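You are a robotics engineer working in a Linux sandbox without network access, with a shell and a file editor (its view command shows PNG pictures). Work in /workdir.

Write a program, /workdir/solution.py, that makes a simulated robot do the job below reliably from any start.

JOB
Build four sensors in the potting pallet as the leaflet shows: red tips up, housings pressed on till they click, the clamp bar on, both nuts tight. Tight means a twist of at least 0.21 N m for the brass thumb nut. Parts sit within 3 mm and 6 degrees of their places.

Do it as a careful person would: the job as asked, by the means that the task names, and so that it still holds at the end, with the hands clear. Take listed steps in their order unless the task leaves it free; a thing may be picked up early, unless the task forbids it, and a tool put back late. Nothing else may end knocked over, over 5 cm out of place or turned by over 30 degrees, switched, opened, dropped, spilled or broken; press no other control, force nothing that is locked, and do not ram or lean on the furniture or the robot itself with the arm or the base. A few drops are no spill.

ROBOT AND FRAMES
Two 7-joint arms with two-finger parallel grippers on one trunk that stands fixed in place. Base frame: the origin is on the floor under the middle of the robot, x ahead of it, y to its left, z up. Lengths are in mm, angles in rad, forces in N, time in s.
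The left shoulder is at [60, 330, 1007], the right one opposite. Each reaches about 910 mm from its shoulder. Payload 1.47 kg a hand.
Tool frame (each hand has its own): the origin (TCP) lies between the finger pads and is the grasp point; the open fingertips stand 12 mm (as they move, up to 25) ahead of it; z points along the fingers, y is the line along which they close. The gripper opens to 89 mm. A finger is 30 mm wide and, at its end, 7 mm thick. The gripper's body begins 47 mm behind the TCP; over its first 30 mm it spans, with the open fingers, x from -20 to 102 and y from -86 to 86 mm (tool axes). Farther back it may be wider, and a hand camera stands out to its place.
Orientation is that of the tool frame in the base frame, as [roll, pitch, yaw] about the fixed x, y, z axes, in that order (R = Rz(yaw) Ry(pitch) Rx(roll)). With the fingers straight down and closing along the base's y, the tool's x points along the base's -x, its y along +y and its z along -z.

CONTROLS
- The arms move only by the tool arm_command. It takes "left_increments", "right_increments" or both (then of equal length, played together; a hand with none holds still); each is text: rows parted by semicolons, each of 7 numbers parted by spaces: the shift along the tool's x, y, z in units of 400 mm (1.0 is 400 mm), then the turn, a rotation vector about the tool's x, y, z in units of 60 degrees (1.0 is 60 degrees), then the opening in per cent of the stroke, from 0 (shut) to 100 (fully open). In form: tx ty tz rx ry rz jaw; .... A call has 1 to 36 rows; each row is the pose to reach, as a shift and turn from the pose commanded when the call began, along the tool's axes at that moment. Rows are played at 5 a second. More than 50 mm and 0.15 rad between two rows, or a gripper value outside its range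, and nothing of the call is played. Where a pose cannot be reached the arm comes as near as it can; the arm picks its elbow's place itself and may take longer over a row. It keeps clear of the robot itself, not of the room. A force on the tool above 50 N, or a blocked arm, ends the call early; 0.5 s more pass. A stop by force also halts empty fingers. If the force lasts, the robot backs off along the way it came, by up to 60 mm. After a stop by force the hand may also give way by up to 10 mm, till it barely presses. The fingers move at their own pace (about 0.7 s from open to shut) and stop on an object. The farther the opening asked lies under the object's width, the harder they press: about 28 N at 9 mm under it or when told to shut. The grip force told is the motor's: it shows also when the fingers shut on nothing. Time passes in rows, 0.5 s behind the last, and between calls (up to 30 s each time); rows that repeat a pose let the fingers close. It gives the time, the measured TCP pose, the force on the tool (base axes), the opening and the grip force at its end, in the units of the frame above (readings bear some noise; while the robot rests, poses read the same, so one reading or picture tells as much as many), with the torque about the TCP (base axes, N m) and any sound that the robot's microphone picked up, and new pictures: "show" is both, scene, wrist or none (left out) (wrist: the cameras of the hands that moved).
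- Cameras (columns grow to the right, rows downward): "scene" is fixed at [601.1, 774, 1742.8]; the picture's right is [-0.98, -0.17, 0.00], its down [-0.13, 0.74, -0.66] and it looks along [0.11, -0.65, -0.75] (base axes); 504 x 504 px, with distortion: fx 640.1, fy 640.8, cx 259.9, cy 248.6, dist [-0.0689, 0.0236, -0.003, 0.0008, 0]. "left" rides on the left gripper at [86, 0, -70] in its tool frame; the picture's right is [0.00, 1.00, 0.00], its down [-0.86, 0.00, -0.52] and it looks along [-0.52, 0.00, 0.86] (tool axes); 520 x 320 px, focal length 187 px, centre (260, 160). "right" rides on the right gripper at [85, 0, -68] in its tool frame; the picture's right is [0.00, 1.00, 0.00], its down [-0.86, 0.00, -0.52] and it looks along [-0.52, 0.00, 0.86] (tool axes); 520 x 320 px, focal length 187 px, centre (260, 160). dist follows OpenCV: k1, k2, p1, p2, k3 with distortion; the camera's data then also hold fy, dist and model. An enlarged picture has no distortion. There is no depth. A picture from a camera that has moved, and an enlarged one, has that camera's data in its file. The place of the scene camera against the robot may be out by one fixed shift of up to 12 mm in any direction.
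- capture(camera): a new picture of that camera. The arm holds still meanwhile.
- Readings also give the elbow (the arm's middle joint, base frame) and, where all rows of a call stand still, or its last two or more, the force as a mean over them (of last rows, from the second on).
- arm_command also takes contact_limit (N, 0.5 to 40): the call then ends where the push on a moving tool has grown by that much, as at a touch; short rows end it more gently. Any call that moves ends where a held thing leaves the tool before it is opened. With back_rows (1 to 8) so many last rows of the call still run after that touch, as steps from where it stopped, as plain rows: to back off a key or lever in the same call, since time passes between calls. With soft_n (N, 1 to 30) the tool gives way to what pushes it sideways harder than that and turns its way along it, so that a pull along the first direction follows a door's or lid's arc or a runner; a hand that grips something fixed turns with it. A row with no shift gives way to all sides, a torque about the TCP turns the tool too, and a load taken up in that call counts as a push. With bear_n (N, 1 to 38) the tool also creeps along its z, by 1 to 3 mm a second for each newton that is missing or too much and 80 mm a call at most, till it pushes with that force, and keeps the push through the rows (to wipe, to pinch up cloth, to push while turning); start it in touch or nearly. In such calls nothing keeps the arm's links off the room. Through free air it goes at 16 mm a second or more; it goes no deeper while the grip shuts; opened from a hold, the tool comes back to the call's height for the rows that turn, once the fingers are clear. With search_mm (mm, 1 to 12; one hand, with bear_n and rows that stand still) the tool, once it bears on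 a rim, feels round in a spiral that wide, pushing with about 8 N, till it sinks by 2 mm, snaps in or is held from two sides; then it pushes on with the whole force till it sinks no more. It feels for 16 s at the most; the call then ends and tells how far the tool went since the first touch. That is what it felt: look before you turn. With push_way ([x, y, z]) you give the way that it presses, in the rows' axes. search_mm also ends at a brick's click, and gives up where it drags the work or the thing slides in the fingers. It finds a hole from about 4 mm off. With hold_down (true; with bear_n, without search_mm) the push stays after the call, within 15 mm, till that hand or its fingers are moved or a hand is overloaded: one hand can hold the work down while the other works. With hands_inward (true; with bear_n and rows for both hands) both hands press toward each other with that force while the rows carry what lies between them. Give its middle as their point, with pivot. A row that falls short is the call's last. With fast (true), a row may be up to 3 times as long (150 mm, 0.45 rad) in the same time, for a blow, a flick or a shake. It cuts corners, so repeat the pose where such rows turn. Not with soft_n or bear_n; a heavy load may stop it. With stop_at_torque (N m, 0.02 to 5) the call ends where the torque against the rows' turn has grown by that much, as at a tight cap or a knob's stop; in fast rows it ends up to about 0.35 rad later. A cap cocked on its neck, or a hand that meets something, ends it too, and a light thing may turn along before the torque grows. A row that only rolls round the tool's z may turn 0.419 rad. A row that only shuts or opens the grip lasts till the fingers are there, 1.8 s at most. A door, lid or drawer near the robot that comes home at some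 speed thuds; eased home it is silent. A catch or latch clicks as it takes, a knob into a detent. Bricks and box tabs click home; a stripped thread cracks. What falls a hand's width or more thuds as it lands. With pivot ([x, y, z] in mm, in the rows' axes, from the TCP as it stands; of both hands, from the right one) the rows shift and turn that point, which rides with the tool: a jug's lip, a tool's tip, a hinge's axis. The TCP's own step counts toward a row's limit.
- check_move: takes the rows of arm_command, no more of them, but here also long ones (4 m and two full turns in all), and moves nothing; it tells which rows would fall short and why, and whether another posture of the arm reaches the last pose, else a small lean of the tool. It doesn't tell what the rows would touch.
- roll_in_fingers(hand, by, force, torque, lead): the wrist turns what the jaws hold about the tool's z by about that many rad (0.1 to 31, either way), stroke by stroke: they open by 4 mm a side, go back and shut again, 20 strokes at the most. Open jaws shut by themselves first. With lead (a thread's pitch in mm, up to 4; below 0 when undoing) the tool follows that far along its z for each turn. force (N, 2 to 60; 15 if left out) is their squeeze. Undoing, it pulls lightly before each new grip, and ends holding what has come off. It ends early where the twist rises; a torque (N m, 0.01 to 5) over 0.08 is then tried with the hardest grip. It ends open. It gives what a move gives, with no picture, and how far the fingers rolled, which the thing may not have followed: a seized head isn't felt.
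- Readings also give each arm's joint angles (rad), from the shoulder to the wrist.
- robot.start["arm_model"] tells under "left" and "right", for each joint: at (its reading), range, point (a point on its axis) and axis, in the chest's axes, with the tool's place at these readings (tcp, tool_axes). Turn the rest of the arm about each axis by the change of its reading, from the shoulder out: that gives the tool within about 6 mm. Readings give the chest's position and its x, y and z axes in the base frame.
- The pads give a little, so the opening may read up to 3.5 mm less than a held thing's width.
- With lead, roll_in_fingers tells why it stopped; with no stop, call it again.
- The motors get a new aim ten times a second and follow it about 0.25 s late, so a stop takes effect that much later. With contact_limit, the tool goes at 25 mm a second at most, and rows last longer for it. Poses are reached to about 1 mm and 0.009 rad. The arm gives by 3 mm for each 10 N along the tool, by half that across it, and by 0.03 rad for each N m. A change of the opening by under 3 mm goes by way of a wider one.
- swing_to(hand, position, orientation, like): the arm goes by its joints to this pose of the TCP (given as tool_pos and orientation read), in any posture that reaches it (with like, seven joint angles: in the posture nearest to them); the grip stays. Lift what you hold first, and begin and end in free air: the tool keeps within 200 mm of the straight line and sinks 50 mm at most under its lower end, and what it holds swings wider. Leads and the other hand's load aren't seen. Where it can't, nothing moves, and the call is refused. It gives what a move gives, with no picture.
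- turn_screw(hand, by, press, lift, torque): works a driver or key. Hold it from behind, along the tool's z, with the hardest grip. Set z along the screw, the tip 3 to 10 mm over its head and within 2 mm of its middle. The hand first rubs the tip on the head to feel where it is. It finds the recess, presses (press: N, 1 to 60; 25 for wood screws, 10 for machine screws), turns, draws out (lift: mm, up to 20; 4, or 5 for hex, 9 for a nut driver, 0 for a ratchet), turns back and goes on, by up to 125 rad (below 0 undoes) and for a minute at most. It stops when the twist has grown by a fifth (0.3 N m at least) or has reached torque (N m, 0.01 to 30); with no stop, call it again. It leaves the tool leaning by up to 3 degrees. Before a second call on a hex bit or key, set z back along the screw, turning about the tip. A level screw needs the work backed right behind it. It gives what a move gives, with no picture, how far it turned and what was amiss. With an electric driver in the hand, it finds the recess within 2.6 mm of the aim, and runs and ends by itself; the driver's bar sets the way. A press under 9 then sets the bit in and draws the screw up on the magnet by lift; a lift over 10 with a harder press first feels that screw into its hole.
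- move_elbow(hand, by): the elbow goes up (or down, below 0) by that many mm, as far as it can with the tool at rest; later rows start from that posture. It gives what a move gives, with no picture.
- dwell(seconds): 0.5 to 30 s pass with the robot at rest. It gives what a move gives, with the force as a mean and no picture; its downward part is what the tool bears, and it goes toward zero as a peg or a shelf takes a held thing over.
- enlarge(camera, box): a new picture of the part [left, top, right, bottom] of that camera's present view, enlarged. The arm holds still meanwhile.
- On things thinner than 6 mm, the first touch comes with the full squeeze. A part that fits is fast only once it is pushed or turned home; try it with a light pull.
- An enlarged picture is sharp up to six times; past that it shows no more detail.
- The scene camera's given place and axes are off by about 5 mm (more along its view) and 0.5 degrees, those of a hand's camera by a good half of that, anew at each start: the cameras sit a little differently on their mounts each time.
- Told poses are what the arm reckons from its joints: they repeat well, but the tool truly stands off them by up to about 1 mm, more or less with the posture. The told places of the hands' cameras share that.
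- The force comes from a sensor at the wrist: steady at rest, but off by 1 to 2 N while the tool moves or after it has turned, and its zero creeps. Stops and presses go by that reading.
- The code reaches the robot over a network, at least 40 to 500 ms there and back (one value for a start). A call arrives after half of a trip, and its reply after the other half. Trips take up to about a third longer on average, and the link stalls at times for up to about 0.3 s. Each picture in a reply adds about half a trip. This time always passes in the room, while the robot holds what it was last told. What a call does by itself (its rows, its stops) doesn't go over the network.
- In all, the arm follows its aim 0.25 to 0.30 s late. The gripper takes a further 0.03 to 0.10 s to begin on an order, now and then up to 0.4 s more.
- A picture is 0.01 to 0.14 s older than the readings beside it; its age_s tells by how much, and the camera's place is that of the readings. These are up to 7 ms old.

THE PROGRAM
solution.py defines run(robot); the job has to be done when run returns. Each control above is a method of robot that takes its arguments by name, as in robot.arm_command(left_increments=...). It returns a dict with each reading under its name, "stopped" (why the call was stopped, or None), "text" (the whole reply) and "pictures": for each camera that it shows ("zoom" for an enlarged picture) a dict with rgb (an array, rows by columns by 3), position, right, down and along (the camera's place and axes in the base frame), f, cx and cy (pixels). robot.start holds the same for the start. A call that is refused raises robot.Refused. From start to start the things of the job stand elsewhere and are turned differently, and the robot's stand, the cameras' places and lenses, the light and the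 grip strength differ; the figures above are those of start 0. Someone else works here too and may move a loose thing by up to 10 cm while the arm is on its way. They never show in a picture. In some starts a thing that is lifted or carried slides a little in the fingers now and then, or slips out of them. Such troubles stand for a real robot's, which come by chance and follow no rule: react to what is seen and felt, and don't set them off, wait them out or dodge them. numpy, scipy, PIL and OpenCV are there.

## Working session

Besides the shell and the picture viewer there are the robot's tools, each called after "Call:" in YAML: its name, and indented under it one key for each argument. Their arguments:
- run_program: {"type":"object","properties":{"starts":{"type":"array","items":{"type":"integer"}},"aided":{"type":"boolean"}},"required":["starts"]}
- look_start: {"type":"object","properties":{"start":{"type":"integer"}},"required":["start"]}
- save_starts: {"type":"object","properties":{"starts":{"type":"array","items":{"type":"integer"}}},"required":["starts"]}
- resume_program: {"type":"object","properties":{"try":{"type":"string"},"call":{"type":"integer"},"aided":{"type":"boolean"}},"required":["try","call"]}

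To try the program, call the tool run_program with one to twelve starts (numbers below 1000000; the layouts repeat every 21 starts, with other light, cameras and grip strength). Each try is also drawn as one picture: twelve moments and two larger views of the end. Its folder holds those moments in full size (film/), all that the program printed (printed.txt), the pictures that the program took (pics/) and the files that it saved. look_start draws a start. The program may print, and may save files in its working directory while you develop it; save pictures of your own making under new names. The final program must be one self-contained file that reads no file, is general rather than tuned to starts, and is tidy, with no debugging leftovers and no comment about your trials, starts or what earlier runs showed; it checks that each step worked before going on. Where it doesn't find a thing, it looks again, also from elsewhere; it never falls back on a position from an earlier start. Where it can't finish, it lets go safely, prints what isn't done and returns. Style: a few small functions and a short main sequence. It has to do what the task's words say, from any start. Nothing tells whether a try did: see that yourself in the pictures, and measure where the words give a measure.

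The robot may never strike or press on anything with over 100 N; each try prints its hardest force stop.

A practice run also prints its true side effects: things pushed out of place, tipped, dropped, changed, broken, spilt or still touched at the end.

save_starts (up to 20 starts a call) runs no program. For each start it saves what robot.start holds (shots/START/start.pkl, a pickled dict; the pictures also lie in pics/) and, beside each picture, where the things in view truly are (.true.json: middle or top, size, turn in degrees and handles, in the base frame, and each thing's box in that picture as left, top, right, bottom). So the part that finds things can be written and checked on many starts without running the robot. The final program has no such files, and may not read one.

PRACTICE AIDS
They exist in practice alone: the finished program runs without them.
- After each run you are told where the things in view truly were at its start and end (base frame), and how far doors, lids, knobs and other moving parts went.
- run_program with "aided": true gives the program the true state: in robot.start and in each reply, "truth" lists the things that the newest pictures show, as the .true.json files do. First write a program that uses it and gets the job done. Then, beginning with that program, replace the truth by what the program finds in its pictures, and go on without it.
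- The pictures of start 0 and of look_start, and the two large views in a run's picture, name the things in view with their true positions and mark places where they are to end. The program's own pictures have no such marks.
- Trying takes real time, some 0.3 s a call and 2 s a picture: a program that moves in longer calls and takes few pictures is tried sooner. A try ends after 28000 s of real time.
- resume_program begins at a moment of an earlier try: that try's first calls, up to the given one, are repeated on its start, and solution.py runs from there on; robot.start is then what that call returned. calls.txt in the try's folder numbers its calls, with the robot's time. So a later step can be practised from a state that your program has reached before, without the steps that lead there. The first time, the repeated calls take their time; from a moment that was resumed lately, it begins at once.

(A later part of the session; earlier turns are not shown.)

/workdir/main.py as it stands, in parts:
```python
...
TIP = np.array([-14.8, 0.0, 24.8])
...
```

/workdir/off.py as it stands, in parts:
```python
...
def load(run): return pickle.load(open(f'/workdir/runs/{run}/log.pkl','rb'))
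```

Call:
run_program:
  starts: [41,30,22,23,24,25]

```text
start 41: the program ran to its end; ended at 865 s after 467 calls; force stops 0; side effects: pot housing1 is still touched; picture: runs/038_start41/film.png
truly, at the start (base frame, mm): potting pallet middle [723.0, 2.0, 784.0], turned -81.0 degrees; sensor foot middle [725.0, 369.0, 772.0], turned -82.0 degrees; red-tipped core middle [668.0, 361.0, 765.0], turned -82.0 degrees; yellow coil middle [679.0, -259.0, 759.0], turned -110.0 degrees; sensor foot middle [731.0, 326.0, 772.0], turned -82.0 degrees; red-tipped core middle [674.0, 317.0, 765.0], turned -82.0 degrees; blue coil middle [694.0, -218.0, 759.0], turned -110.0 degrees; sensor foot middle [738.0, 282.0, 772.0], turned -82.0 degrees; red-tipped core middle [680.0, 274.0, 765.0], turned -82.0 degrees; blue coil middle [648.0, -342.0, 759.0], turned -110.0 degrees; sensor foot middle [744.0, 239.0, 772.0], turned -82.0 degrees; red-tipped core middle [686.0, 230.0, 765.0], turned -82.0 degrees; yellow coil middle [663.0, -301.0, 759.0], turned -110.0 degrees; clamp bar middle [874.0, -62.0, 756.0], turned -103.0 degrees; yellow sensor housing middle [703.0, -362.0, 773.0], turned -110.0 degrees; blue sensor housing middle [718.0, -321.0, 773.0], turned -110.0 degrees
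truly, at the end (base frame, mm): potting pallet middle [723.0, 2.0, 784.0], turned -81.0 degrees; sensor foot middle [712.0, 67.0, 764.0], turned -88.0 degrees; red-tipped core middle [713.0, 67.0, 782.0], turned -98.0 degrees; yellow coil middle [733.0, -64.0, 785.0], turned -95.0 degrees; sensor foot middle [720.0, 24.0, 764.0], turned -116.0 degrees; red-tipped core middle [726.0, -19.0, 782.0], turned -107.0 degrees; blue coil middle [719.0, 24.0, 785.0], turned -87.0 degrees; sensor foot middle [726.0, -20.0, 764.0], turned -105.0 degrees; red-tipped core middle [733.0, -64.0, 782.0], turned -107.0 degrees; blue coil middle [726.0, -19.0, 785.0], turned -83.0 degrees; sensor foot middle [733.0, -64.0, 764.0], turned -110.0 degrees; red-tipped core middle [719.0, 24.0, 782.0], turned -96.0 degrees; clamp bar middle [874.0, -62.0, 756.0], turned -103.0 degrees; yellow sensor housing middle [703.0, -362.0, 773.0], turned -110.0 degrees; blue sensor housing middle [174.0, 0.0, 70.0], turned -151.0 degrees; blue sensor housing middle [720.0, 24.0, 794.0], turned -56.0 degrees
Stopped: no loose blue housing was found. Not done: housing 3, housing 4, clamp bar, fitting nut 1, fitting nut 2, tightening nut 1, tightening nut 2.

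start 30: the program ran to its end; ended at 1333 s after 716 calls; force stops 0; side effects: none; picture: runs/038_start30/film.png
truly, at the start (base frame, mm): potting pallet middle [702.0, -10.0, 784.0], turned -87.0 degrees; sensor foot middle [684.0, 325.0, 772.0], turned -103.0 degrees; red-tipped core middle [627.0, 338.0, 765.0], turned -103.0 degrees; yellow coil middle [594.0, -237.0, 759.0], turned -97.0 degrees; sensor foot middle [674.0, 282.0, 772.0], turned -103.0 degrees; red-tipped core middle [617.0, 296.0, 765.0], turned -103.0 degrees; blue coil middle [599.0, -193.0, 759.0], turned -97.0 degrees; sensor foot middle [663.0, 239.0, 772.0], turned -103.0 degrees; red-tipped core middle [607.0, 253.0, 765.0], turned -103.0 degrees; blue coil middle [582.0, -324.0, 759.0], turned -97.0 degrees; sensor foot middle [653.0, 197.0, 772.0], turned -103.0 degrees; red-tipped core middle [597.0, 210.0, 765.0], turned -103.0 degrees; yellow coil middle [588.0, -281.0, 759.0], turned -97.0 degrees; clamp bar middle [868.0, 96.0, 756.0], turned -55.0 degrees; yellow sensor housing middle [640.0, -332.0, 773.0], turned -97.0 degrees; blue sensor housing middle [646.0, -288.0, 773.0], turned -97.0 degrees
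truly, at the end (base frame, mm): potting pallet middle [702.0, -10.0, 784.0], turned -87.0 degrees; sensor foot middle [705.0, -76.0, 764.0], turned -130.0 degrees; red-tipped core middle [706.0, -76.0, 782.0], turned -136.0 degrees; yellow coil middle [706.0, -75.0, 785.0], turned -85.0 degrees; sensor foot middle [701.0, 13.0, 764.0], turned -136.0 degrees; red-tipped core middle [701.0, 13.0, 782.0], turned -142.0 degrees; blue coil middle [703.0, -31.0, 785.0], turned -99.0 degrees; sensor foot middle [703.0, -31.0, 764.0], turned -137.0 degrees; red-tipped core middle [703.0, -31.0, 782.0], turned -140.0 degrees; blue coil middle [701.0, 13.0, 785.0], turned -87.0 degrees; sensor foot middle [699.0, 56.0, 764.0], turned -99.0 degrees; red-tipped core middle [699.0, 56.0, 782.0], turned -109.0 degrees; yellow coil middle [699.0, 56.0, 785.0], turned -72.0 degrees; clamp bar middle [702.0, -9.0, 811.0], turned -87.0 degrees; yellow sensor housing middle [699.0, 56.0, 794.0], turned -66.0 degrees; blue sensor housing middle [701.0, 13.0, 794.0], turned -78.0 degrees
nut tightened to 0.32 N m
nut tightened to 0.35 N m
Done.

start 22: the program ran to its end; ended at 586 s after 329 calls; force stops 0; side effects: none; picture: runs/038_start22/film.png
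truly, at the start (base frame, mm): potting pallet middle [753.0, 17.0, 784.0], turned -88.0 degrees; sensor foot middle [782.0, 325.0, 772.0], turned -126.0 degrees; red-tipped core middle [735.0, 359.0, 765.0], turned -126.0 degrees; yellow coil middle [630.0, -221.0, 759.0], turned -121.0 degrees; sensor foot middle [756.0, 290.0, 772.0], turned -126.0 degrees; red-tipped core middle [709.0, 324.0, 765.0], turned -126.0 degrees; blue coil middle [652.0, -183.0, 759.0], turned -121.0 degrees; sensor foot middle [731.0, 254.0, 772.0], turned -126.0 degrees; red-tipped core middle [684.0, 288.0, 765.0], turned -126.0 degrees; blue coil middle [584.0, -296.0, 759.0], turned -121.0 degrees; sensor foot middle [705.0, 218.0, 772.0], turned -126.0 degrees; red-tipped core middle [658.0, 252.0, 765.0], turned -126.0 degrees; yellow coil middle [607.0, -258.0, 759.0], turned -121.0 degrees; clamp bar middle [872.0, -49.0, 756.0], turned -93.0 degrees; yellow sensor housing middle [634.0, -326.0, 773.0], turned -121.0 degrees; blue sensor housing middle [657.0, -288.0, 773.0], turned -121.0 degrees
truly, at the end (base frame, mm): potting pallet middle [753.0, 17.0, 784.0], turned -88.0 degrees; sensor foot middle [783.0, 326.0, 772.0], turned -135.0 degrees; red-tipped core middle [735.0, 359.0, 765.0], turned -126.0 degrees; yellow coil middle [630.0, -221.0, 759.0], turned -121.0 degrees; sensor foot middle [753.0, -3.0, 767.0], turned 147.0 degrees; red-tipped core middle [709.0, 324.0, 765.0], turned -126.0 degrees; blue coil middle [652.0, -183.0, 759.0], turned -121.0 degrees; sensor foot middle [731.0, 254.0, 772.0], turned -126.0 degrees; red-tipped core middle [684.0, 288.0, 765.0], turned -126.0 degrees; blue coil middle [584.0, -296.0, 759.0], turned -121.0 degrees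; sensor foot middle [756.0, -49.0, 764.0], turned -145.0 degrees; red-tipped core middle [658.0, 252.0, 765.0], turned -126.0 degrees; yellow coil middle [607.0, -258.0, 759.0], turned -121.0 degrees; clamp bar middle [872.0, -49.0, 756.0], turned -93.0 degrees; yellow sensor housing middle [634.0, -326.0, 773.0], turned -121.0 degrees; blue sensor housing middle [657.0, -288.0, 773.0], turned -121.0 degrees
Stopped: the foot did not go in. Not done: foot 3, foot 2, foot 1, core 4, core 3, core 2, core 1, coil 1, coil 2, coil 3, coil 4, housing 1, housing 2, housing 3, housing 4, clamp bar, fitting nut 1, fitting nut 2, tightening nut 1, tightening nut 2.

start 23: the program ran to its end; ended at 1301 s after 693 calls; force stops 0; side effects: none; picture: runs/038_start23/film.png
truly, at the start (base frame, mm): potting pallet middle [735.0, -6.0, 784.0], turned -103.0 degrees; sensor foot middle [738.0, 356.0, 772.0], turned -79.0 degrees; red-tipped core middle [681.0, 345.0, 765.0], turned -79.0 degrees; yellow coil middle [659.0, -285.0, 759.0], turned -53.0 degrees; sensor foot middle [746.0, 313.0, 772.0], turned -79.0 degrees; red-tipped core middle [689.0, 301.0, 765.0], turned -79.0 degrees; blue coil middle [633.0, -250.0, 759.0], turned -53.0 degrees; sensor foot middle [755.0, 269.0, 772.0], turned -79.0 degrees; red-tipped core middle [698.0, 258.0, 765.0], turned -79.0 degrees; blue coil middle [712.0, -356.0, 759.0], turned -53.0 degrees; sensor foot middle [763.0, 226.0, 772.0], turned -79.0 degrees; red-tipped core middle [706.0, 215.0, 765.0], turned -79.0 degrees; yellow coil middle [686.0, -321.0, 759.0], turned -53.0 degrees; clamp bar middle [853.0, 38.0, 756.0], turned -87.0 degrees; yellow sensor housing middle [758.0, -321.0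, 773.0], turned -53.0 degrees; blue sensor housing middle [732.0, -286.0, 773.0], turned -53.0 degrees
truly, at the end (base frame, mm): potting pallet middle [735.0, -6.0, 784.0], turned -103.0 degrees; sensor foot middle [731.0, -27.0, 764.0], turned -107.0 degrees; sensor foot middle [750.0, 58.0, 764.0], turned -99.0 degrees; sensor foot middle [740.0, 15.0, 764.0], turned -104.0 degrees; red-tipped core middle [731.0, -27.0, 782.0], turned -103.0 degrees; sensor foot middle [720.0, -70.0, 764.0], turned -121.0 degrees; red-tipped core middle [750.0, 58.0, 782.0], turned -90.0 degrees; clamp bar middle [735.0, -6.0, 811.0], turned -103.0 degrees; yellow sensor housing middle [750.0, 58.0, 794.0], turned 26.0 degrees; blue sensor housing middle [740.0, 15.0, 794.0], turned -92.0 degrees; blue sensor housing middle [731.0, -27.0, 794.0], turned -86.0 degrees; yellow sensor housing middle [720.0, -70.0, 794.0], turned -71.0 degrees; brass thumb nut middle [711.0, -111.0, 822.0], turned -116.0 degrees; brass thumb nut middle [759.0, 99.0, 822.0], turned -51.0 degrees; kit board middle [695.0, -286.0, 744.0], turned -53.0 degrees; kit board middle [721.0, 285.0, 751.0], turned -79.0 degrees
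nut tightened to 0.33 N m
nut tightened to 0.29 N m
Done.

start 24: the program ran to its end; ended at 1351 s after 711 calls; force stops 0; side effects: none; picture: runs/038_start24/film.png
truly, at the start (base frame, mm): potting pallet middle [735.0, 17.0, 784.0], turned -102.0 degrees; sensor foot middle [774.0, 332.0, 772.0], turned -106.0 degrees; red-tipped core middle [719.0, 349.0, 765.0], turned -106.0 degrees; yellow coil middle [625.0, -253.0, 759.0], turned -61.0 degrees; sensor foot middle [762.0, 290.0, 772.0], turned -106.0 degrees; red-tipped core middle [706.0, 307.0, 765.0], turned -106.0 degrees; blue coil middle [604.0, -214.0, 759.0], turned -61.0 degrees; sensor foot middle [750.0, 248.0, 772.0], turned -106.0 degrees; red-tipped core middle [694.0, 264.0, 765.0], turned -106.0 degrees; blue coil middle [667.0, -330.0, 759.0], turned -61.0 degrees; sensor foot middle [737.0, 206.0, 772.0], turned -106.0 degrees; red-tipped core middle [681.0, 222.0, 765.0], turned -106.0 degrees; yellow coil middle [646.0, -292.0, 759.0], turned -61.0 degrees; clamp bar middle [878.0, -29.0, 756.0], turned -87.0 degrees; yellow sensor housing middle [718.0, -303.0, 773.0], turned -61.0 degrees; blue sensor housing middle [697.0, -264.0, 773.0], turned -61.0 degrees
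truly, at the end (base frame, mm): potting pallet middle [736.0, 17.0, 784.0], turned -102.0 degrees; sensor foot middle [751.0, 81.0, 764.0], turned -128.0 degrees; red-tipped core middle [751.0, 81.0, 782.0], turned -120.0 degrees; yellow coil middle [751.0, 81.0, 785.0], turned -44.0 degrees; sensor foot middle [741.0, 39.0, 764.0], turned -126.0 degrees; red-tipped core middle [722.0, -47.0, 782.0], turned -135.0 degrees; blue coil middle [741.0, 39.0, 785.0], turned -46.0 degrees; sensor foot middle [732.0, -4.0, 764.0], turned -127.0 degrees; red-tipped core middle [741.0, 39.0, 782.0], turned -124.0 degrees; blue coil middle [732.0, -4.0, 785.0], turned -46.0 degrees; sensor foot middle [722.0, -47.0, 764.0], turned -127.0 degrees; red-tipped core middle [732.0, -4.0, 782.0], turned -124.0 degrees; yellow coil middle [722.0, -47.0, 785.0], turned -62.0 degrees; clamp bar middle [736.0, 18.0, 811.0], turned -102.0 degrees; yellow sensor housing middle [751.0, 81.0, 794.0], turned -58.0 degrees; blue sensor housing middle [741.0, 39.0, 794.0], turned -89.0 degrees
nut tightened to 0.28 N m
nut tightened to 0.28 N m
Done.

start 25: the program ran to its end; ended at 1330 s after 768 calls; force stops 0; side effects: none; picture: runs/038_start25/film.png
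truly, at the start (base frame, mm): potting pallet middle [754.0, 6.0, 784.0], turned -85.0 degrees; sensor foot middle [674.0, 350.0, 772.0], turned -91.0 degrees; red-tipped core middle [616.0, 351.0, 765.0], turned -91.0 degrees; yellow coil middle [706.0, -286.0, 759.0], turned -87.0 degrees; sensor foot middle [673.0, 306.0, 772.0], turned -91.0 degrees; red-tipped core middle [615.0, 307.0, 765.0], turned -91.0 degrees; blue coil middle [704.0, -242.0, 759.0], turned -87.0 degrees; sensor foot middle [672.0, 262.0, 772.0], turned -91.0 degrees; red-tipped core middle [614.0, 263.0, 765.0], turned -91.0 degrees; blue coil middle [711.0, -374.0, 759.0], turned -87.0 degrees; sensor foot middle [671.0, 218.0, 772.0], turned -91.0 degrees; red-tipped core middle [613.0, 219.0, 765.0], turned -91.0 degrees; yellow coil middle [709.0, -330.0, 759.0], turned -87.0 degrees; clamp bar middle [850.0, 0.0, 756.0], turned -90.0 degrees; yellow sensor housing middle [769.0, -371.0, 773.0], turned -87.0 degrees; blue sensor housing middle [767.0, -327.0, 773.0], turned -87.0 degrees
truly, at the end (base frame, mm): potting pallet middle [753.0, 7.0, 784.0], turned -84.0 degrees; sensor foot middle [760.0, -59.0, 764.0], turned -121.0 degrees; red-tipped core middle [760.0, -59.0, 782.0], turned -121.0 degrees; yellow coil middle [746.0, 73.0, 785.0], turned -59.0 degrees; sensor foot middle [756.0, -15.0, 764.0], turned -103.0 degrees; red-tipped core middle [756.0, -15.0, 782.0], turned -114.0 degrees; blue coil middle [751.0, 29.0, 785.0], turned -67.0 degrees; sensor foot middle [751.0, 29.0, 764.0], turned -102.0 degrees; red-tipped core middle [751.0, 29.0, 782.0], turned -108.0 degrees; blue coil middle [756.0, -15.0, 785.0], turned -56.0 degrees; sensor foot middle [746.0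, 72.0, 764.0], turned -84.0 degrees; yellow coil middle [760.0, -59.0, 785.0], turned -64.0 degrees; clamp bar middle [753.0, 6.0, 811.0], turned -84.0 degrees; yellow sensor housing middle [760.0, -59.0, 794.0], turned -66.0 degrees; blue sensor housing middle [751.0, 29.0, 794.0], turned -64.0 degrees; blue sensor housing middle [756.0, -15.0, 794.0], turned -65.0 degrees
nut tightened to 0.31 N m
nut tightened to 0.18 N m
Stopped: a nut bore only 0.18 N m. Not done: tightening nut 2.
```

```bash
cd /workdir; sed -n '/STEP housing 1/,$p' runs/038_start41/log.txt | cut -c1-260 | head -70
```

```text
[336 t575 v64] STEP housing 1
[340 t582 v65] pick housing yellow 0.40 [ 747.53 -238.14  799.  ] [ 0.63  1.57 -0.  ] -30.00
[343 t588 v65] gripped 26.00 [ 747.71 -237.65  768.89] [-0.1  0.  -0.2] 23.70
[349 t597 v66] pallet 4 [722.22   1.46 760.  ] 8.86 0.09
[352 t601 v67] in hand housing 0.66 [ 0.2   0.12 -2.  ] 26.00
[354 t609 v67]   >> arm_command heard: snap
[354 t609 v67] lowered -3.58 [0.3 0.1 0.5] True
[358 t614 v68] seen housing 0.39 [ 0.45 -0.08 -0.  ]
[358 t614 v68] STEP housing 2
[362 t620 v69] pick housing blue 0.38 [ 732.67 -279.46  799.  ] [ 0.38  1.56 -0.  ] -30.00
[365 t627 v69] gripped 25.60 [ 732.88 -279.57  769.02] [ 0.1 -0.2  0. ] 23.60
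[371 t636 v70] pallet 4 [721.97   2.18 760.  ] 8.97 0.18
[374 t640 v71] in hand housing 0.60 [-0.25  0.01 -2.  ] 25.60
[376 t648 v71]   >> arm_command heard: snap
[376 t648 v71] lowered -3.00 [-0.1 -0.3 -0.4] True
[380 t653 v72] seen housing 0.36 [ 0.65 -0.51  0.  ]
[380 t653 v72] STEP housing 3
[384 t659 v73] pick housing blue 0.36 [ 717.17 -321.04  799.  ] [-0.61 -0.24  0.  ] -25.00
[387 t666 v73] gripped 26.00 [ 717.42 -320.61  769.16] [-0.1 -0.2  0.5] 23.50
[392 t675 v73]   >> arm_command heard: thud
[392 t675 v73]   >> arm_command stopped in row 1 (right hand): the held thing left the tool; the commanded pose is now the measured one
[393 t675 v74] pallet 4 [722.36   1.66 760.  ] 8.84 0.07
[395 t679 v74] AGAIN
[400 t685 v75] pick housing blue -0.00 [710.79 -35.03 820.  ] [-14.95 -14.95  -0.  ] 0.00
[406 t692 v77] survey (680, -285) houy:1.16@702,-361,748
[412 t710 v79] survey (610, 0) nutb:1.17@611,38,740 nutb:1.13@594,-74,740
[417 t723 v81] survey (680, 285) foog:0.75@668,361,740 foog:0.75@674,318,740 foog:0.74@680,274,740 foog:0.73@687,230,740
[417 t723 v81] fallen? 0.06 [721.66  20.54 791.  ] [-0.94 -0.34  0.  ]
[420 t739 v82] examine housing [721.66  20.54 791.  ] [0. 0. 0.] -> 0.42 [720.36  24.27 791.  ] [0. 0. 1.] standing 0.42
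[420 t739 v82] fallen? 0.03 [738.    27.76 791.  ] [1. 0. 0.]
[423 t742 v83] examine housing [738.    27.76 791.  ] [0. 0. 0.] -> 0.35 [718.59  23.12 791.  ] [0. 0. 1.] standing 0.35
[429 t749 v85] survey (680, -285) houy:1.19@702,-361,748
[434 t765 v87] survey (830, -150) foog:0.55@915,14,740 foog:0.53@859,-127,740
[439 t779 v89] survey (660, -540) nutb:0.54@706,-342,740
[445 t794 v91] survey (610, 0) nutb:1.17@611,38,740 nutb:1.13@594,-73,740
[450 t809 v93] survey (830, 150)
[455 t824 v95] survey (680, 285) foog:0.75@675,317,740 foog:0.75@681,273,740 foog:0.75@668,361,740 foog:0.73@687,229,740
[460 t837 v97] survey (660, 540) foog:0.74@667,360,740
[460 t837 v97] fallen? 0.07 [721.12  20.78 791.  ] [-0.94 -0.34  0.  ]
[463 t859 v98] examine housing [721.12  20.78 791.  ] [0. 0. 0.] -> 0.41 [720.42  24.31 791.  ] [0. 0. 1.] standing 0.41
[463 t859 v98] fallen? 0.04 [738.24  26.75 791.  ] [0.94 0.34 0.  ]
[466 t862 v99] examine housing [738.24  26.75 791.  ] [0. 0. 0.] -> 0.30 [718.86  23.94 791.  ] [0. 0. 1.] standing 0.30
```

```bash
cd /workdir && cut -c1-230 runs/038_start22/log.txt | head -120
```

```text
[0 t0 v-1] STEP finding the pallet
[34 t47 v5] calibrated left [8, 8, 8, 8, 8] [ 1.14 -2.09  0.29  0.81 -0.13  0.26  4.21  0.95 -0.45  0.45] 0.07
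[68 t93 v11] calibrated right [8, 8, 8, 8, 8] [ 0.    0.4  -6.56  0.28 -0.16  0.44 -1.51 -0.1  -0.53  0.34] 0.06
[74 t103 v12] pallet 8 [753.07  17.5  760.  ] 2.32 0.25
[76 t108 v12] STEP foot 4
[81 t114 v14] survey (680, 285) corr:1.16@709,324,745 foog:1.12@705,218,762 foog:1.09@756,290,762 corr:1.09@684,288,745 nutb:1.09@641,136,740 corr:1.06@735,359,745 foog:1.03@782,325,762 corr:1.02@658,252,745 foog:0.88@731,254,762 
[84 t126 v15] pick foot grey 0.54 [704.98 218.53 782.  ] [0.19 0.26 0.  ] 0.00
[87 t132 v15] gripped 26.00 [705.32 218.15 768.81] [-0.3  0.   0.1] 28.20
[92 t138 v16] pallet 8 [753.3   17.37 760.  ] 2.24 0.25
[95 t142 v17] in hand foot 0.64 [-0.26  0.35  0.  ] 26.00
[97 t147 v17] lowered 3.70 [-0.2  0.2 -0.7] False
[97 t147 v17] JAM 3.70
[100 t155 v17] lowered 0.32 [0.  0.5 0.2] False
[104 t159 v18] seen foot 0.36 [-0.37 -0.31  0.  ]
[104 t159 v18] STEP foot 3
[108 t165 v19] pick foot grey 0.38 [756.48 290.07 782.  ] [0.49 0.52 0.  ] 10.00
[111 t171 v19] gripped 25.60 [757.01 289.61 768.8 ] [0.2 0.2 0.2] 27.50
[117 t178 v20] pallet 8 [753.25  17.78 760.  ] 2.34 0.26
[118 t180 v20]   >> arm_command heard: thud
[119 t181 v20]   >> arm_command stopped in row 4 (left hand): the held thing left the tool; the commanded pose is now the measured one
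[119 t181 v20] AGAIN
[120 t183 v20] NOTE fell short left [-1.11  1.33 -6.09] [0.3 0.1 0.1] [ 0.29  0.73  0.15  1.58 -0.5   0.06  0.39]
[124 t187 v21] pick foot grey 0.13 [757.11  -5.33 774.  ] [ 2.96 -1.14  0.  ] 0.00
[130 t193 v23] survey (680, 285) corr:1.12@709,323,745 nutb:1.11@641,135,740 corr:1.10@684,288,745 corr:1.08@735,359,745 corr:1.02@658,252,745 foog:1.01@781,325,762 foog:0.83@731,253,762 foog:0.55@744,97,762
[133 t207 v24] pick foot grey 0.41 [782.16 325.82 782.  ] [0.71 1.06 0.  ] 0.00
[136 t213 v24] gripped 26.00 [782.38 325.6  769.97] [-0.1  0.5  0. ] 27.80
[141 t220 v25] pallet 8 [753.37  17.38 760.  ] 2.29 0.25
[144 t224 v26] in hand foot 0.67 [-0.11  0.22 -1.  ] 26.00
[146 t227 v26] NOTE fell short left [ 3.62 -2.73  0.  ] [0.  0.2 0.3] [ 0.4   0.9  -0.01  1.53 -0.49 -0.11  0.46]
[146 t227 v26] lowered 24.73 [0.  0.2 0.3] False
[146 t227 v26] JAM 24.73
[149 t235 v26] lowered 24.30 [-0.2 -0.2  1.6] False
[149 t235 v26] JAM 24.30
[152 t244 v26] lowered 24.12 [0.  0.  1.9] False
[156 t249 v27] pallet 8 [752.81  17.08 760.  ] 2.24 0.22
[159 t253 v28] in hand foot 0.64 [ 1.24 -0.49 -1.  ] 25.60
[161 t256 v28] NOTE fell short left [ 4.03 -2.82  0.  ] [-0.4  0.1  0. ] [ 0.52  0.9  -0.15  1.55 -0.41 -0.12  0.52]
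[161 t256 v28] lowered 24.57 [-0.4  0.1  0. ] False
[161 t256 v28] JAM 24.57
[164 t264 v28] lowered 24.42 [ 0.2 -0.2  1.8] False
[164 t264 v28] JAM 24.42
[167 t273 v28] lowered 24.00 [ 0.  -0.1  2. ] False
[171 t278 v29] pallet 8 [753.04  17.54 760.  ] 2.23 0.10
[174 t282 v30] in hand foot 0.64 [ 1.28 -0.73 -1.  ] 25.60
[176 t285 v30] NOTE fell short left [ 4.08 -2.88  0.  ] [-0.3  0.2  0.4] [ 0.31  0.91  0.1   1.55 -0.43 -0.12  0.27]
[176 t285 v30] lowered 24.87 [-0.3  0.2  0.4] False
[176 t285 v30] JAM 24.87
[179 t293 v30] lowered 24.22 [ 0.  -0.1  1.4] False
[179 t293 v30] JAM 24.22
[182 t302 v30] lowered 24.01 [ 0.5 -0.3  2.2] False
[190 t318 v30] AGAIN
[193 t322 v31] pick foot grey 0.13 [756.93  -6.05 774.  ] [ 3.03 -1.61  0.  ] 0.00
[199 t328 v33] survey (680, 285) nutb:1.10@641,135,740 corr:1.10@683,288,745 corr:1.08@709,323,745 corr:1.08@735,359,745 corr:1.04@658,252,745 foog:1.03@782,325,762 foog:0.94@730,253,762 foog:0.57@744,97,762
[202 t340 v34] pick foot grey 0.42 [782.31 326.17 782.  ] [0.49 0.78 0.  ] 0.00
[205 t346 v34] gripped 25.60 [782.56 326.2  769.3 ] [ 0.3 -0.2 -0.1] 28.40
[210 t352 v35] pallet 8 [752.85  17.39 760.  ] 2.18 0.18
[213 t356 v36] in hand foot 0.67 [0.26 0.04 0.  ] 25.60
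[215 t360 v36] lowered 25.96 [-0.2 -0.1  0.5] False
[215 t360 v36] JAM 25.96
[218 t368 v36] lowered 25.65 [0.2 0.4 1.5] False
[218 t368 v36] JAM 25.65
[221 t376 v36] lowered 25.82 [0.4 0.3 1.5] False
[225 t381 v37] pallet 8 [753.23  17.39 760.  ] 2.18 0.24
[228 t385 v38] in hand foot 0.65 [0.31 0.05 0.  ] 25.60
[230 t388 v38] lowered 26.14 [-0.4  0.5  0.6] False
[230 t388 v38] JAM 26.14
[233 t396 v38] lowered 26.05 [0.1 0.5 1.1] False
[233 t396 v38] JAM 26.05
[236 t405 v38] NOTE fell short left [ 3.93 -1.15  0.  ] [-0.2  0.   1. ] [ 0.52  0.9  -0.15  1.55 -0.42 -0.12  0.53]
[236 t405 v38] lowered 25.87 [-0.2  0.   1. ] False
[240 t410 v39] pallet 8 [753.12  17.49 760.  ] 2.29 0.23
[243 t414 v40] in hand foot 0.62 [ 0.57 -0.19  0.  ] 25.60
[245 t417 v40] lowered 26.24 [0.1 0.1 0.3] False
[245 t417 v40] JAM 26.24
[248 t425 v40] lowered 25.92 [-0.5 -0.4  1.3] False
[248 t425 v40] JAM 25.92
[249 t426 v40] NOTE fell short left [ 3.16 -1.92  0.04] [-0.1 -0.1  0.5] [ 0.3   0.91  0.12  1.55 -0.45 -0.11  0.27]
[251 t433 v40] lowered 26.00 [0.  0.  1.2] False
[259 t450 v40] AGAIN
[262 t453 v41] pick foot grey 0.12 [757.05  -6.33 774.  ] [ 3.05 -1.83 -0.  ] 0.00
[268 t460 v43] survey (680, 285) corr:1.13@709,323,745 nutb:1.09@641,135,740 corr:1.09@684,288,745 corr:1.07@735,359,745 corr:1.03@658,252,745 foog:1.02@782,326,762 foog:0.93@731,254,762 foog:0.57@744,97,762
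[271 t473 v44] pick foot grey 0.41 [782.05 326.29 782.  ] [0.37 0.28 0.  ] 0.00
[274 t479 v44] gripped 25.60 [782.53 326.1  768.79] [-0.2  0.3  0.2] 27.50
[279 t486 v45] pallet 8 [753.52  17.38 760.  ] 2.25 0.27
[282 t490 v46] in hand foot 0.65 [ 0.41 -0.09 -2.  ] 25.20
[284 t494 v46] NOTE fell short left [ 4.3  -3.05  0.  ] [-0.3  0.4  0.2] [ 0.41  0.9  -0.04  1.53 -0.51 -0.12  0.48]
[284 t494 v46] lowered 24.17 [-0.3  0.4  0.2] False
[284 t494 v46] JAM 24.17
[287 t502 v46] lowered 23.44 [0.7 0.  1.5] False
[287 t502 v46] JAM 23.44
[290 t510 v46] lowered 22.78 [0.  0.  1.8] False
[294 t516 v47] pallet 8 [752.79  17.14 760.  ] 2.27 0.23
[296 t520 v47] NOTE fell short left [ 5.02 -3.11  5.5 ] [0.  0.1 5. ] [ 0.52  0.91 -0.15  1.54 -0.42 -0.12  0.53]
[297 t520 v48] in hand foot 0.64 [ 2.41 -0.93 -2.  ] 25.60
[299 t522 v48] NOTE fell short left [ 3.5  -1.98  0.  ] [-0.1  0.1  0.5] [ 0.55  0.9  -0.19  1.58 -0.41 -0.17  0.54]
[299 t522 v48] lowered 23.85 [-0.1  0.1  0.5] False
[299 t522 v48] JAM 23.85
[302 t531 v48] lowered 23.44 [0.1 0.1 1.3] False
[302 t531 v48] JAM 23.44
[305 t539 v48] lowered 23.33 [-0.1 -0.2  1.6] False
[309 t544 v49] pallet 8 [752.87  17.65 760.  ] 2.21 0.30
[312 t548 v50] in hand foot 0.63 [ 2.22 -1.21 -2.  ] 25.60
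[314 t552 v50] NOTE fell short left [ 4.29 -2.7   0.  ] [-0.2 -0.2  0.1] [ 0.31  0.9   0.1   1.56 -0.44 -0.13  0.27]
[314 t552 v50] lowered 24.57 [-0.2 -0.2  0.1] False
[314 t552 v50] JAM 24.57
[317 t560 v50] lowered 24.15 [ 0.1 -0.5  2.2] False
[317 t560 v50] JAM 24.15
[320 t568 v50] lowered 23.71 [0.1 0.4 1.8] False
[328 t584 v50] AGAIN
```

```bash
cd /workdir && sed -n '/STEP tightening nut 1/,$p' runs/038_start25/log.txt | cut -c1-300; grep -h wring runs/038_start2[34]/log.txt runs/038_start30/log.txt runs/034_*/log.txt | cut -c1-260
```

```text
[587 t1060 v104] STEP tightening nut 1
[591 t1066 v105] pallet 4 [751.6    8.46 760.  ] 6.09 0.23
[594 t1074 v105]   >> arm_command stopped in row 4 (left hand): the torque grew by the amount asked; the commanded pose is now the measured one
[594 t1074 v105] stroke False 27.20 [0. 0. 0.] [ 0.7 -0.2  0.5] -0.03
[614 t1099 v105] wring -0.01 [ 0.    0.18  0.21  0.14  0.12  0.17  0.1   0.1   0.09  0.03 -0.01  0.01  0.14  0.18  0.27  0.28  0.31] 27.50 28.00
[616 t1102 v105] STEP tightening nut 2
[620 t1107 v106] pallet 4 [754.03   6.86 760.  ] 6.11 0.29
[623 t1117 v106] stroke True 27.20 [-0.88  0.15  0.77] [-5.4 -0.7  1.2] 0.03
[625 t1125 v106]   >> arm_command stopped in row 11 (right hand): the torque grew by the amount asked; the commanded pose is now the measured one
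[625 t1125 v106] stroke False 27.20 [0. 0. 0.] [-1.   0.6  0.3] -0.01
[654 t1162 v106] wring 0.00 [0.   0.04 0.04 0.02 0.02 0.02 0.04 0.04 0.02 0.03 0.04 0.04 0.04 0.04 0.03 0.03 0.03 0.03 0.04 0.04 0.03 0.03 0.04 0.04 0.04 0.07] 28.20 28.00
[658 t1167 v107] pallet 4 [754.29   6.6  760.  ] 6.15 0.25
[661 t1176 v107]   >> arm_command stopped in row 11 (right hand): the torque grew by the amount asked; the commanded pose is now the measured one
[661 t1176 v107] stroke False 27.50 [0. 0. 0.] [-1.2  0.2  0.4] -0.00
[690 t1213 v107] wring 0.00 [0.   0.03 0.03 0.01 0.04 0.03 0.02 0.04 0.05 0.03 0.03 0.04 0.03 0.02 0.03 0.03 0.03 0.02 0.02 0.03 0.03 0.04 0.07 0.06 0.18 0.17] 27.20 27.50
[694 t1218 v108] pallet 4 [754.31   7.33 760.  ] 6.28 0.40
[697 t1226 v108]   >> arm_command stopped in row 10 (right hand): the torque grew by the amount asked; the commanded pose is now the measured one
[697 t1226 v108] stroke False 27.20 [0. 0. 0.] [ 0.4  1.5 -0.5] -0.02
[726 t1264 v108] wring 0.00 [0.   0.02 0.02 0.02 0.02 0.02 0.03 0.03 0.03 0.02 0.02 0.03 0.03 0.02 0.02 0.04 0.01 0.02 0.03 0.04 0.01 0.04 0.04 0.03 0.03 0.06] 27.20 28.10
[730 t1269 v109] pallet 4 [754.16   7.07 760.  ] 6.35 0.33
[733 t1279 v109] stroke True 27.20 [-0.63 -0.21  0.57] [-3.6 -0.7 -0.5] 0.05
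[735 t1286 v109]   >> arm_command stopped in row 11 (right hand): the torque grew by the amount asked; the commanded pose is now the measured one
[735 t1286 v109] stroke False 27.20 [0. 0. 0.] [-0.2 -1.4 -0.6] -0.01
[764 t1324 v109] wring 0.02 [ 0.   -0.    0.01  0.02  0.01  0.03  0.01 -0.    0.01  0.01  0.01  0.01 -0.    0.02 -0.01 -0.   -0.    0.01  0.01  0.    0.01 -0.    0.01  0.   -0.   -0.  ] 28.20 28.30
[651 t1244 v105] wring 0.03 [0.   0.33] 27.20 27.80
[689 t1296 v106] wring -0.01 [ 0.    0.05  0.    0.09  0.13  0.17  0.27  0.29  0.26  0.25  0.28  0.27  0.21  0.26  0.22  0.18  0.19  0.19  0.13  0.16  0.16  0.13  0.1   0.05 -0.03 -0.02] 27.20 27.80
[669 t1292 v105] wring 0.01 [ 0.    0.09  0.04  0.03 -0.03  0.01  0.11  0.17  0.27  0.25  0.26  0.28  0.22  0.2   0.2   0.23  0.19  0.1   0.09  0.15  0.11  0.12  0.04  0.04  0.02 -0.03] 27.60 27.50
[707 t1344 v106] wring -0.00 [ 0.    0.06  0.05 -0.02 -0.01  0.07  0.16  0.2   0.23  0.26  0.25  0.28  0.19  0.23  0.21  0.19  0.15  0.18  0.13  0.13  0.1   0.09  0.06  0.05  0.   -0.03] 27.20 28.40
[698 t1302 v121] wring -0.00 [0.   0.17 0.21 0.2  0.29 0.32] 27.30 28.00
[712 t1326 v122] wring -0.01 [0.   0.35] 27.60 28.10
[655 t1361 v105] wring 0.00 [0.   0.13 0.19 0.2  0.34] 27.30 27.70
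[685 t1406 v106] wring 0.01 [ 0.    0.24  0.21  0.16  0.15  0.13  0.15  0.11  0.06  0.06  0.02 -0.03  0.03  0.06  0.15  0.17  0.27  0.34] 27.30 27.90
[677 t1435 v105] wring 0.01 [ 0.    0.22  0.21  0.16  0.11  0.15  0.12  0.09  0.04  0.08  0.07 -0.01 -0.01  0.07  0.19  0.16  0.25  0.26  0.34] 27.70 24.80
[706 t1480 v106] wring 0.00 [0.   0.2  0.16 0.12 0.12 0.08 0.08 0.09 0.06 0.04 0.   0.03 0.13 0.21 0.21 0.23 0.29] 27.40 24.80
[627 t1235 v102] wring -0.01 [0.   0.1  0.09 0.07 0.06 0.14 0.23 0.29 0.3 ] 27.40 26.30
[665 t1296 v103] wring 0.01 [ 0.    0.    0.02  0.04  0.03  0.02  0.04  0.04  0.04  0.04  0.04  0.04  0.03  0.02  0.03  0.01  0.02  0.02  0.03  0.02 -0.03  0.03  0.01  0.03  0.03  0.03] 27.70 25.70
[709 t1386 v104] wring 0.01 [ 0.    0.   -0.01 -0.    0.02  0.01 -0.    0.02  0.03  0.01  0.01  0.02  0.    0.02  0.02  0.01  0.04 -0.    0.02  0.01  0.01 -0.    0.02  0.01  0.03  0.03] 27.40 26.00
[755 t1483 v105] wring -0.03 [0.   0.02 0.04 0.04 0.03 0.04 0.05 0.03 0.04 0.04 0.05 0.04 0.06 0.06 0.07 0.03 0.02 0.05 0.05 0.05 0.07 0.03 0.05 0.04 0.02 0.05] 28.10 25.50
[785 t1540 v106] wring 0.00 [0.   0.2  0.19 0.14 0.18 0.1  0.09 0.12 0.09 0.06 0.08 0.15 0.23 0.25 0.25 0.39] 27.40 25.70
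[661 t1286 v105] wring 0.02 [ 0.    0.17  0.19  0.14  0.2   0.16  0.09  0.06  0.16  0.12  0.09  0.06 -0.01  0.01 -0.05  0.01  0.16  0.22  0.16  0.24  0.27  0.24  0.26  0.29  0.17  0.1 ] 27.90 27.90
[699 t1338 v106] wring 0.00 [ 0.    0.1   0.06  0.05  0.04 -0.01  0.02  0.05  0.16  0.23  0.17  0.2   0.23  0.19  0.22  0.09  0.2   0.13  0.2   0.16  0.13  0.14  0.04  0.04  0.07  0.01] 27.50 27.70
[722 t1370 v107] wring -0.02 [0.   0.2  0.14 0.09 0.08 0.07 0.05 0.03 0.06 0.14 0.2  0.22 0.32] 27.30 27.90
```

```bash
cd /workdir && grep -l "left the tool\|thud" runs/*/log.txt | while read f; do echo "== $f"; grep -B3 -A2 "left the tool" $f | cut -c1-170 | head -8; done 2>/dev/null | head -90; ls -d runs/0{17,21,23,34,38}_* | wc -l
```

```text
== runs/016_start1/log.txt
[215 t706 v-1] 3 14.80 0.14 0.28 STOP 0.00
[221 t714 v-1]   >> arm_command stopped in row 8 (left hand): the torque grew by the amount asked; the commanded pose is now the measured one
[221 t714 v-1] 3 14.80 0.14 0.33 STOP -0.01
[227 t723 v-1]   >> arm_command stopped in row 4 (left hand): the held thing left the tool; the commanded pose is now the measured one
[227 t723 v-1] 3 14.80 0.14 0.38 STOP 0.02
[233 t732 v-1] 3 14.80 0.14 0.45 free -0.01
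== runs/017_start2/log.txt
[49 t66 v14] survey (680, 285) corr:1.15@690,303,745 corr:1.05@698,260,745 foog:1.04@755,270,762 foog:1.00@737,356,762 corr:1.00@707,216,745 foog:0.97@764,228,762 corr:0.
[53 t82 v15] pick foot grey 0.57 [754.91 269.83 782.  ] [-0.42 -0.37  0.  ] -40.00
[56 t88 v15] gripped 26.00 [ -0.14  -0.19 -13.7 ] [ 0.  -0.1  0.4] 28.40
[58 t92 v15]   >> arm_command stopped in row 7 (left hand): the held thing left the tool; the commanded pose is now the measured one
[58 t92 v15] MISSED
[64 t99 v17] survey (680, 285) corr:1.16@690,303,745 corr:1.04@698,259,745 corr:1.03@707,216,745 foog:0.98@764,228,762 foog:0.97@736,356,762 foog:0.96@750,269,762 corr:0.
== runs/023_start11/log.txt
[81 t137 v14] survey (680, 285) corr:1.15@700,276,745 corr:1.15@699,320,745 corr:1.14@704,188,745 corr:1.12@702,231,745 foog:1.04@762,190,762 foog:1.00@756,321,762 foog:0
[85 t151 v15] pick foot grey 0.34 [762.01 189.63 782.  ] [ 0.18 -0.41 -0.  ] 5.00
[88 t159 v15] gripped 25.70 [ -0.08   0.11 -13.5 ] [-0.1  0.1 -0.1] 27.40
[90 t164 v15]   >> arm_command stopped in row 7 (left hand): the held thing left the tool; the commanded pose is now the measured one
[90 t164 v15] MISSED
[96 t172 v17] survey (680, 285) corr:1.17@701,276,745 corr:1.17@702,232,745 corr:1.14@699,320,745 corr:1.12@704,188,745 foog:1.03@756,322,762 foog:1.03@758,278,762 foog:1
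== runs/023_start12/log.txt
[101 t173 v18] STEP foot 3
[104 t178 v19] pick foot grey 0.57 [683.42 288.63 782.  ] [ 0.68 -0.3  -0.  ] 0.00
[107 t185 v19] gripped 25.60 [  0.35  -0.37 -12.4 ] [-0.1  0.1  0.3] 27.70
[108 t188 v19]   >> arm_command stopped in row 6 (left hand): the held thing left the tool; the commanded pose is now the measured one
[109 t190 v19] MISSED
[115 t197 v21] survey (680, 285) corr:1.02@624,330,745 foog:0.99@686,201,762 foog:0.96@683,288,762 corr:0.96@627,243,745 foog:0.94@684,245,762 corr:0.94@628,199,745 corr:
== runs/023_start13/log.txt
[543 t1168 v95] gripped 28.20 [  0.19  -0.36 -10.11] [0.  0.1 0.3] 27.10
[546 t1175 v95]   >> arm_command heard: thud
[547 t1175 v96] pallet 4 [749.19  12.82 760.  ] 6.77 0.05
[548 t1177 v96]   >> arm_command stopped in row 1 (right hand): the held thing left the tool; the commanded pose is now the measured one
[557 t1193 v98] survey (610, 0)
[562 t1208 v100] survey (680, 285) foog:0.76@617,259,740 foog:0.75@617,303,740 foog:0.75@618,215,740 foog:0.75@617,348,740
== runs/024_start1/log.txt
== runs/024_start12/log.txt
== runs/024_start4/log.txt
== runs/028_start4/log.txt
[42 t506 v8] gripped 28.80 [704.11 -47.79 741.72] [0.  0.2 0.5] 28.20
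[44 t510 v8] spot 84.87 [650.  20. 741.] 1.62
[46 t514 v8]   >> swing_to heard: thud
[47 t514 v8]   >> arm_command stopped in row 1 (right hand): the held thing left the tool; the commanded pose is now the measured one
[49 t525 v8] set down [ 0.49 -1.   -0.37] [0.  0.3 0.8] 0.00 [ 0.51  0.88  0.04  1.98  0.03 -0.68 -0.05]
[57 t537 v9] examine coil [650.    20.03 762.  ] [-0.16 -0.99  0.  ] -> -0.00 [631.05   1.08 762.  ] [0. 0. 1.] standing -0.00
== runs/032_start14/log.txt
[1 t276 v-1]   >> arm_command stopped in row 1 (left hand): the held thing left the tool; the commanded pose is now the measured one
[8 t284 v1] survey (680, 285) corr:1.12@612,300,745 corr:1.11@629,259,745 corr:1.09@646,218,745 corr:1.07@595,340,745
[13 t296 v3] survey (610, 0) nutb:1.08@597,-25,740 nutb:1.08@590,64,740
== runs/033_start14/log.txt
[1 t276 v-1]   >> arm_command stopped in row 1 (left hand): the held thing left the tool; the commanded pose is now the measured one
[8 t284 v1] survey (680, 285) corr:1.11@629,259,745 corr:1.10@612,300,745 corr:1.09@646,218,745 corr:1.07@595,340,745
[13 t297 v3] survey (610, 0) nutb:1.06@596,-25,740 nutb:1.06@590,64,740
== runs/038_start22/log.txt
[111 t171 v19] gripped 25.60 [757.01 289.61 768.8 ] [0.2 0.2 0.2] 27.50
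[117 t178 v20] pallet 8 [753.25  17.78 760.  ] 2.34 0.26
[118 t180 v20]   >> arm_command heard: thud
[119 t181 v20]   >> arm_command stopped in row 4 (left hand): the held thing left the tool; the commanded pose is now the measured one
[119 t181 v20] AGAIN
[120 t183 v20] NOTE fell short left [-1.11  1.33 -6.09] [0.3 0.1 0.1] [ 0.29  0.73  0.15  1.58 -0.5   0.06  0.39]
== runs/038_start41/log.txt
[384 t659 v73] pick housing blue 0.36 [ 717.17 -321.04  799.  ] [-0.61 -0.24  0.  ] -25.00
[387 t666 v73] gripped 26.00 [ 717.42 -320.61  769.16] [-0.1 -0.2  0.5] 23.50
[392 t675 v73]   >> arm_command heard: thud
[392 t675 v73]   >> arm_command stopped in row 1 (right hand): the held thing left the tool; the commanded pose is now the measured one
[393 t675 v74] pallet 4 [722.36   1.66 760.  ] 8.84 0.07
[395 t679 v74] AGAIN
28
```

```bash
cd /workdir && cat > cl.py <<'E'
"""python3 cl.py RUN first last [hand] -> tip poses per call"""
import pickle,sys,numpy as np
from main import *
np.set_printoptions(precision=1,suppress=True,linewidth=220)
C=pickle.load(open(f'runs/{sys.argv[1]}/calls.pkl','rb'))
for c in C:
    if int(sys.argv[2])<=c['n']<=int(sys.argv[3]):
        o=f"{c['n']} t{c['clock']:.1f} {c['name'][:6]} {'/'.join(c['by']):22s}"
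        for h in sys.argv[4:] or ('left','right'):
            ax=Rotation.from_euler('xyz',c[h+'_orientation']).as_matrix(); o+=f" | {np.array(c[h+'_tool_pos'])+ax@TIP} az{np.degrees(np.arctan2(ax[1,2],ax[0,2])):.0f} F{np.array(c[h+'_ft_force'])} T{np.round(100*np.array(c[h+'_wrist_torque']))} o{c[h+'_opening']}"
        print(o)
E
python3 cl.py 038_start41 386 395 right; python3 cl.py 038_start22 110 121 left; sed -n '/STEP fitting nut 2/,/STEP tightening nut 1/p' runs/038_start25/log.txt | cut -c1-200;  sed -n '/STEP fitting nut 1/,/STEP fitting nut 2/p' runs/038_start25/log.txt | cut -c1-200
```

```text
386 t664.8 arm_co move/pick              | [ 717.5 -320.6  769.1] az-24 F[-0.2  0.1  0.3] T[2. 1. 1.] o31.9
387 t666.1 arm_co set_jaw/lift           | [ 717.4 -320.6  769.2] az-24 F[-0.1 -0.2  0.5] T[6. 3. 3.] o26.0
388 t668.1 arm_co move/lift              | [ 717.5 -321.2  793.3] az-24 F[-0.5 -0.1 -0.3] T[ 0. -6.  3.] o26.0
389 t670.2 arm_co move/rise              | [ 716.9 -321.1  875.4] az-24 F[-0.4  0.   0.1] T[ 2. -2.  1.] o26.0
390 t672.9 arm_co move/face              | [ 717.5 -321.5  874.3] az1 F[-0.2 -0.1 -0.5] T[ 2. -7.  1.] o26.0
391 t674.4 swing_ travel/track_pallet    | [625.7 -25.2 874.2] az28 F[-0.2  0.   0.1] T[ 0. -1.  1.] o0.0
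392 t675.3 arm_co move/face              | [624.8 -23.6 874.8] az29 F[-0.4  0.   0.2] T[ 1. -3. -1.] o0.0
394 t677.4 arm_co move/hover             | [725.7 -20.6 875.1] az29 F[-0.2  0.   0.1] T[ 0. -2. -2.] o0.0
395 t678.9 arm_co move/hover             | [725.9 -20.7 837.5] az29 F[-0.1 -0.3  0.4] T[4. 2. 3.] o0.0
110 t169.7 arm_co move/pick              | [757.1 289.6 768.7] az7 F[0.1 0.  0. ] T[0. 2. 1.] o32.0
111 t170.9 arm_co set_jaw/lift           | [757.  289.6 768.8] az7 F[0.2 0.2 0.2] T[-3.  4. -1.] o25.6
112 t172.8 arm_co move/lift              | [756.9 289.7 792.6] az7 F[ 0.   0.  -0.4] T[ 0.  3. -1.] o25.6
113 t174.8 arm_co move/rise              | [756.2 289.4 874.7] az7 F[ 0.3  0.2 -0.3] T[-2.  7. -2.] o25.6
114 t176.0 arm_co move/face              | [757.1 290.1 874.4] az-3 F[ 0.1  0.3 -0.5] T[-2.  3. -3.] o25.6
115 t177.3 swing_ travel/track_pallet    | [654.5   2.8 875.2] az-29 F[-0.1  0.3 -0.4] T[-3.  0. -3.] o25.6
116 t178.3 arm_co move/face              | [654.2   1.5 875.1] az-26 F[-0.1 -0.1 -0.7] T[ 1. -2.  1.] o25.6
118 t180.0 arm_co move/hover             | [755.1  -4.5 875.5] az-26 F[0.2 0.1 0. ] T[-1.  2. -2.] o24.8
119 t181.2 arm_co move/hover             | [755.5  -6.3 859.7] az-26 F[-0.2 -1.1  0.9] T[13.  3. 11.] o0.0
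120 t182.6 arm_co move/rise              | [754.4  -5.  868.9] az-26 F[0.3 0.1 0.1] T[-1.  5. -3.] o0.0
121 t183.6 arm_co move/face              | [754.4  -4.9 868.9] az-26 F[ 0.2 -0.2  0.2] T[2. 4. 0.] o0.0
[546 t979 v98] STEP fitting nut 2
[551 t987 v99] examine nut [635.54  23.87 754.  ] [0. 0. 1.] -> 0.71 [635.92  23.82 754.  ] [0. 0. 1.] standing 0.71
[553 t995 v99] hub [ 0.31 -0.34 -0.1 ] [0.3 0.  0.4]
[558 t1003 v100] pick nut brass 0.78 [638.05  22.39 754.  ] [ 2.13 -1.43 -0.  ] 0.00
[561 t1010 v100] gripped 27.20 [637.8   22.66 742.09] [ 0.1 -0.3  0.1] 28.50
[565 t1016 v101] pallet 4 [753.11   6.9  760.  ] 5.99 0.13
[568 t1020 v102] in hand nut 0.67 [0.36 0.16 0.  ] 27.20
[570 t1024 v102] lowered -0.43 [ 0.3 -0.1  0.2] False
[576 t1032 v103] seen nut 0.62 [-0.07 -0.3   0.  ]
[579 t1036 v104] pallet 4 [754.07   6.73 760.  ] 5.85 0.31
[582 t1046 v104] stroke True 27.50 [-1.66  0.34  0.65] [-5.2 -0.5  1. ] 0.03
[584 t1054 v104]   >> arm_command stopped in row 11 (right hand): the torque grew by the amount asked; the commanded pose is now the measured one
[584 t1054 v104] stroke False 27.20 [0. 0. 0.] [-2.8 -1.1 -0.3] 0.00
[587 t1060 v104] STEP tightening nut 1
[471 t751 v90] STEP fitting nut 1
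[476 t757 v92] survey (610, 0) nutb:1.11@636,24,740 nutb:1.08@608,114,740
[479 t771 v93] examine nut [608.98 114.28 754.  ] [0. 0. 1.] -> 0.76 [608.56 114.25 754.  ] [0. 0. 1.] standing 0.76
[481 t779 v93] hub [ 0.11 -0.28 -0.28] [0.1 0.  0.7]
[485 t785 v94] pick nut brass 0.77 [608.56 114.16 754.  ] [ 0.01 -0.08  0.  ] 0.00
[488 t792 v94] gripped 28.20 [608.62 114.4  742.01] [-0.3  0.   0. ] 27.90
[492 t798 v95] pallet 4 [753.49   7.66 760.  ] 5.20 0.09
[495 t802 v96] in hand nut 0.65 [ 0.26  0.1  -2.  ] 28.20
[497 t806 v96] lowered -1.71 [-0.3  0.1  0.2] False
[503 t814 v97] seen nut 0.68 [-0.19  0.09 -0.  ]
[506 t818 v98] pallet 4 [752.84   7.94 760.  ] 5.29 0.24
[509 t829 v98] stroke True 27.50 [ 0.93 -0.74 -0.28] [ 2.7 -1.8  0.1] -0.01
[511 t837 v98] stroke True 27.50 [-0.18 -0.41 -0.57] [ 4.1 -2.7 -0.3] 0.03
[513 t846 v98] stroke True 27.50 [-0.28 -0.82 -0.28] [-0.2 -2.5  0.1] -0.02
[515 t855 v98] stroke True 27.50 [-0.38 -1.62 -0.78] [ 0.2 -2.5 -0.1] -0.05
[517 t863 v98] stroke True 27.50 [-0.74 -0.99 -0.67] [ 0.8 -2.4  0.1] -0.03
[519 t872 v98] stroke True 27.50 [-0.94 -1.49 -0.57] [-2.1 -2.3  0.3] 0.02
[521 t880 v98] stroke True 27.50 [-1.04 -0.93 -0.88] [ 0.  -2.1 -0.3] -0.01
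[523 t889 v98] stroke True 27.50 [-0.86 -1.86 -0.58] [ 0.5 -2.5 -0.1] -0.06
[525 t897 v98] stroke True 27.50 [-0.97 -1.31 -0.47] [ 0.2 -2.5 -0.2] -0.02
[527 t906 v98] stroke True 27.50 [-1.27 -0.46 -1.14] [-2.  -0.5 -0.2] -0.04
[529 t914 v98] stroke True 27.50 [-1.   -1.1  -0.65] [-1.5 -1.9  0.1] 0.02
[531 t923 v98] stroke True 27.50 [-0.92 -1.15 -1.34] [-0.9 -2.4 -0.1] -0.03
[533 t931 v98] stroke True 27.50 [-1.28 -1.12 -0.85] [ 0.1 -2.2 -0.2] -0.04
[535 t940 v98] stroke True 27.50 [-1.24 -1.28 -0.75] [-1.1 -2.2  0. ] -0.04
[537 t948 v98] stroke True 27.20 [-1.33 -1.26 -1.06] [-0.9 -2.5 -0.1] -0.03
[539 t957 v98] stroke True 27.20 [-1.41 -1.14 -0.74] [-1.3 -1.6 -0.4] 0.02
[541 t965 v98] stroke True 27.20 [-1.29 -0.79 -0.55] [-2.3  0.4  0.2] -0.07
[543 t973 v98]   >> arm_command stopped in row 11 (left hand): the torque grew by the amount asked; the commanded pose is now the measured one
[543 t973 v98] stroke False 27.20 [0. 0. 0.] [ 2.3 -0.1 -0.1] -0.20
[546 t979 v98] STEP fitting nut 2
```

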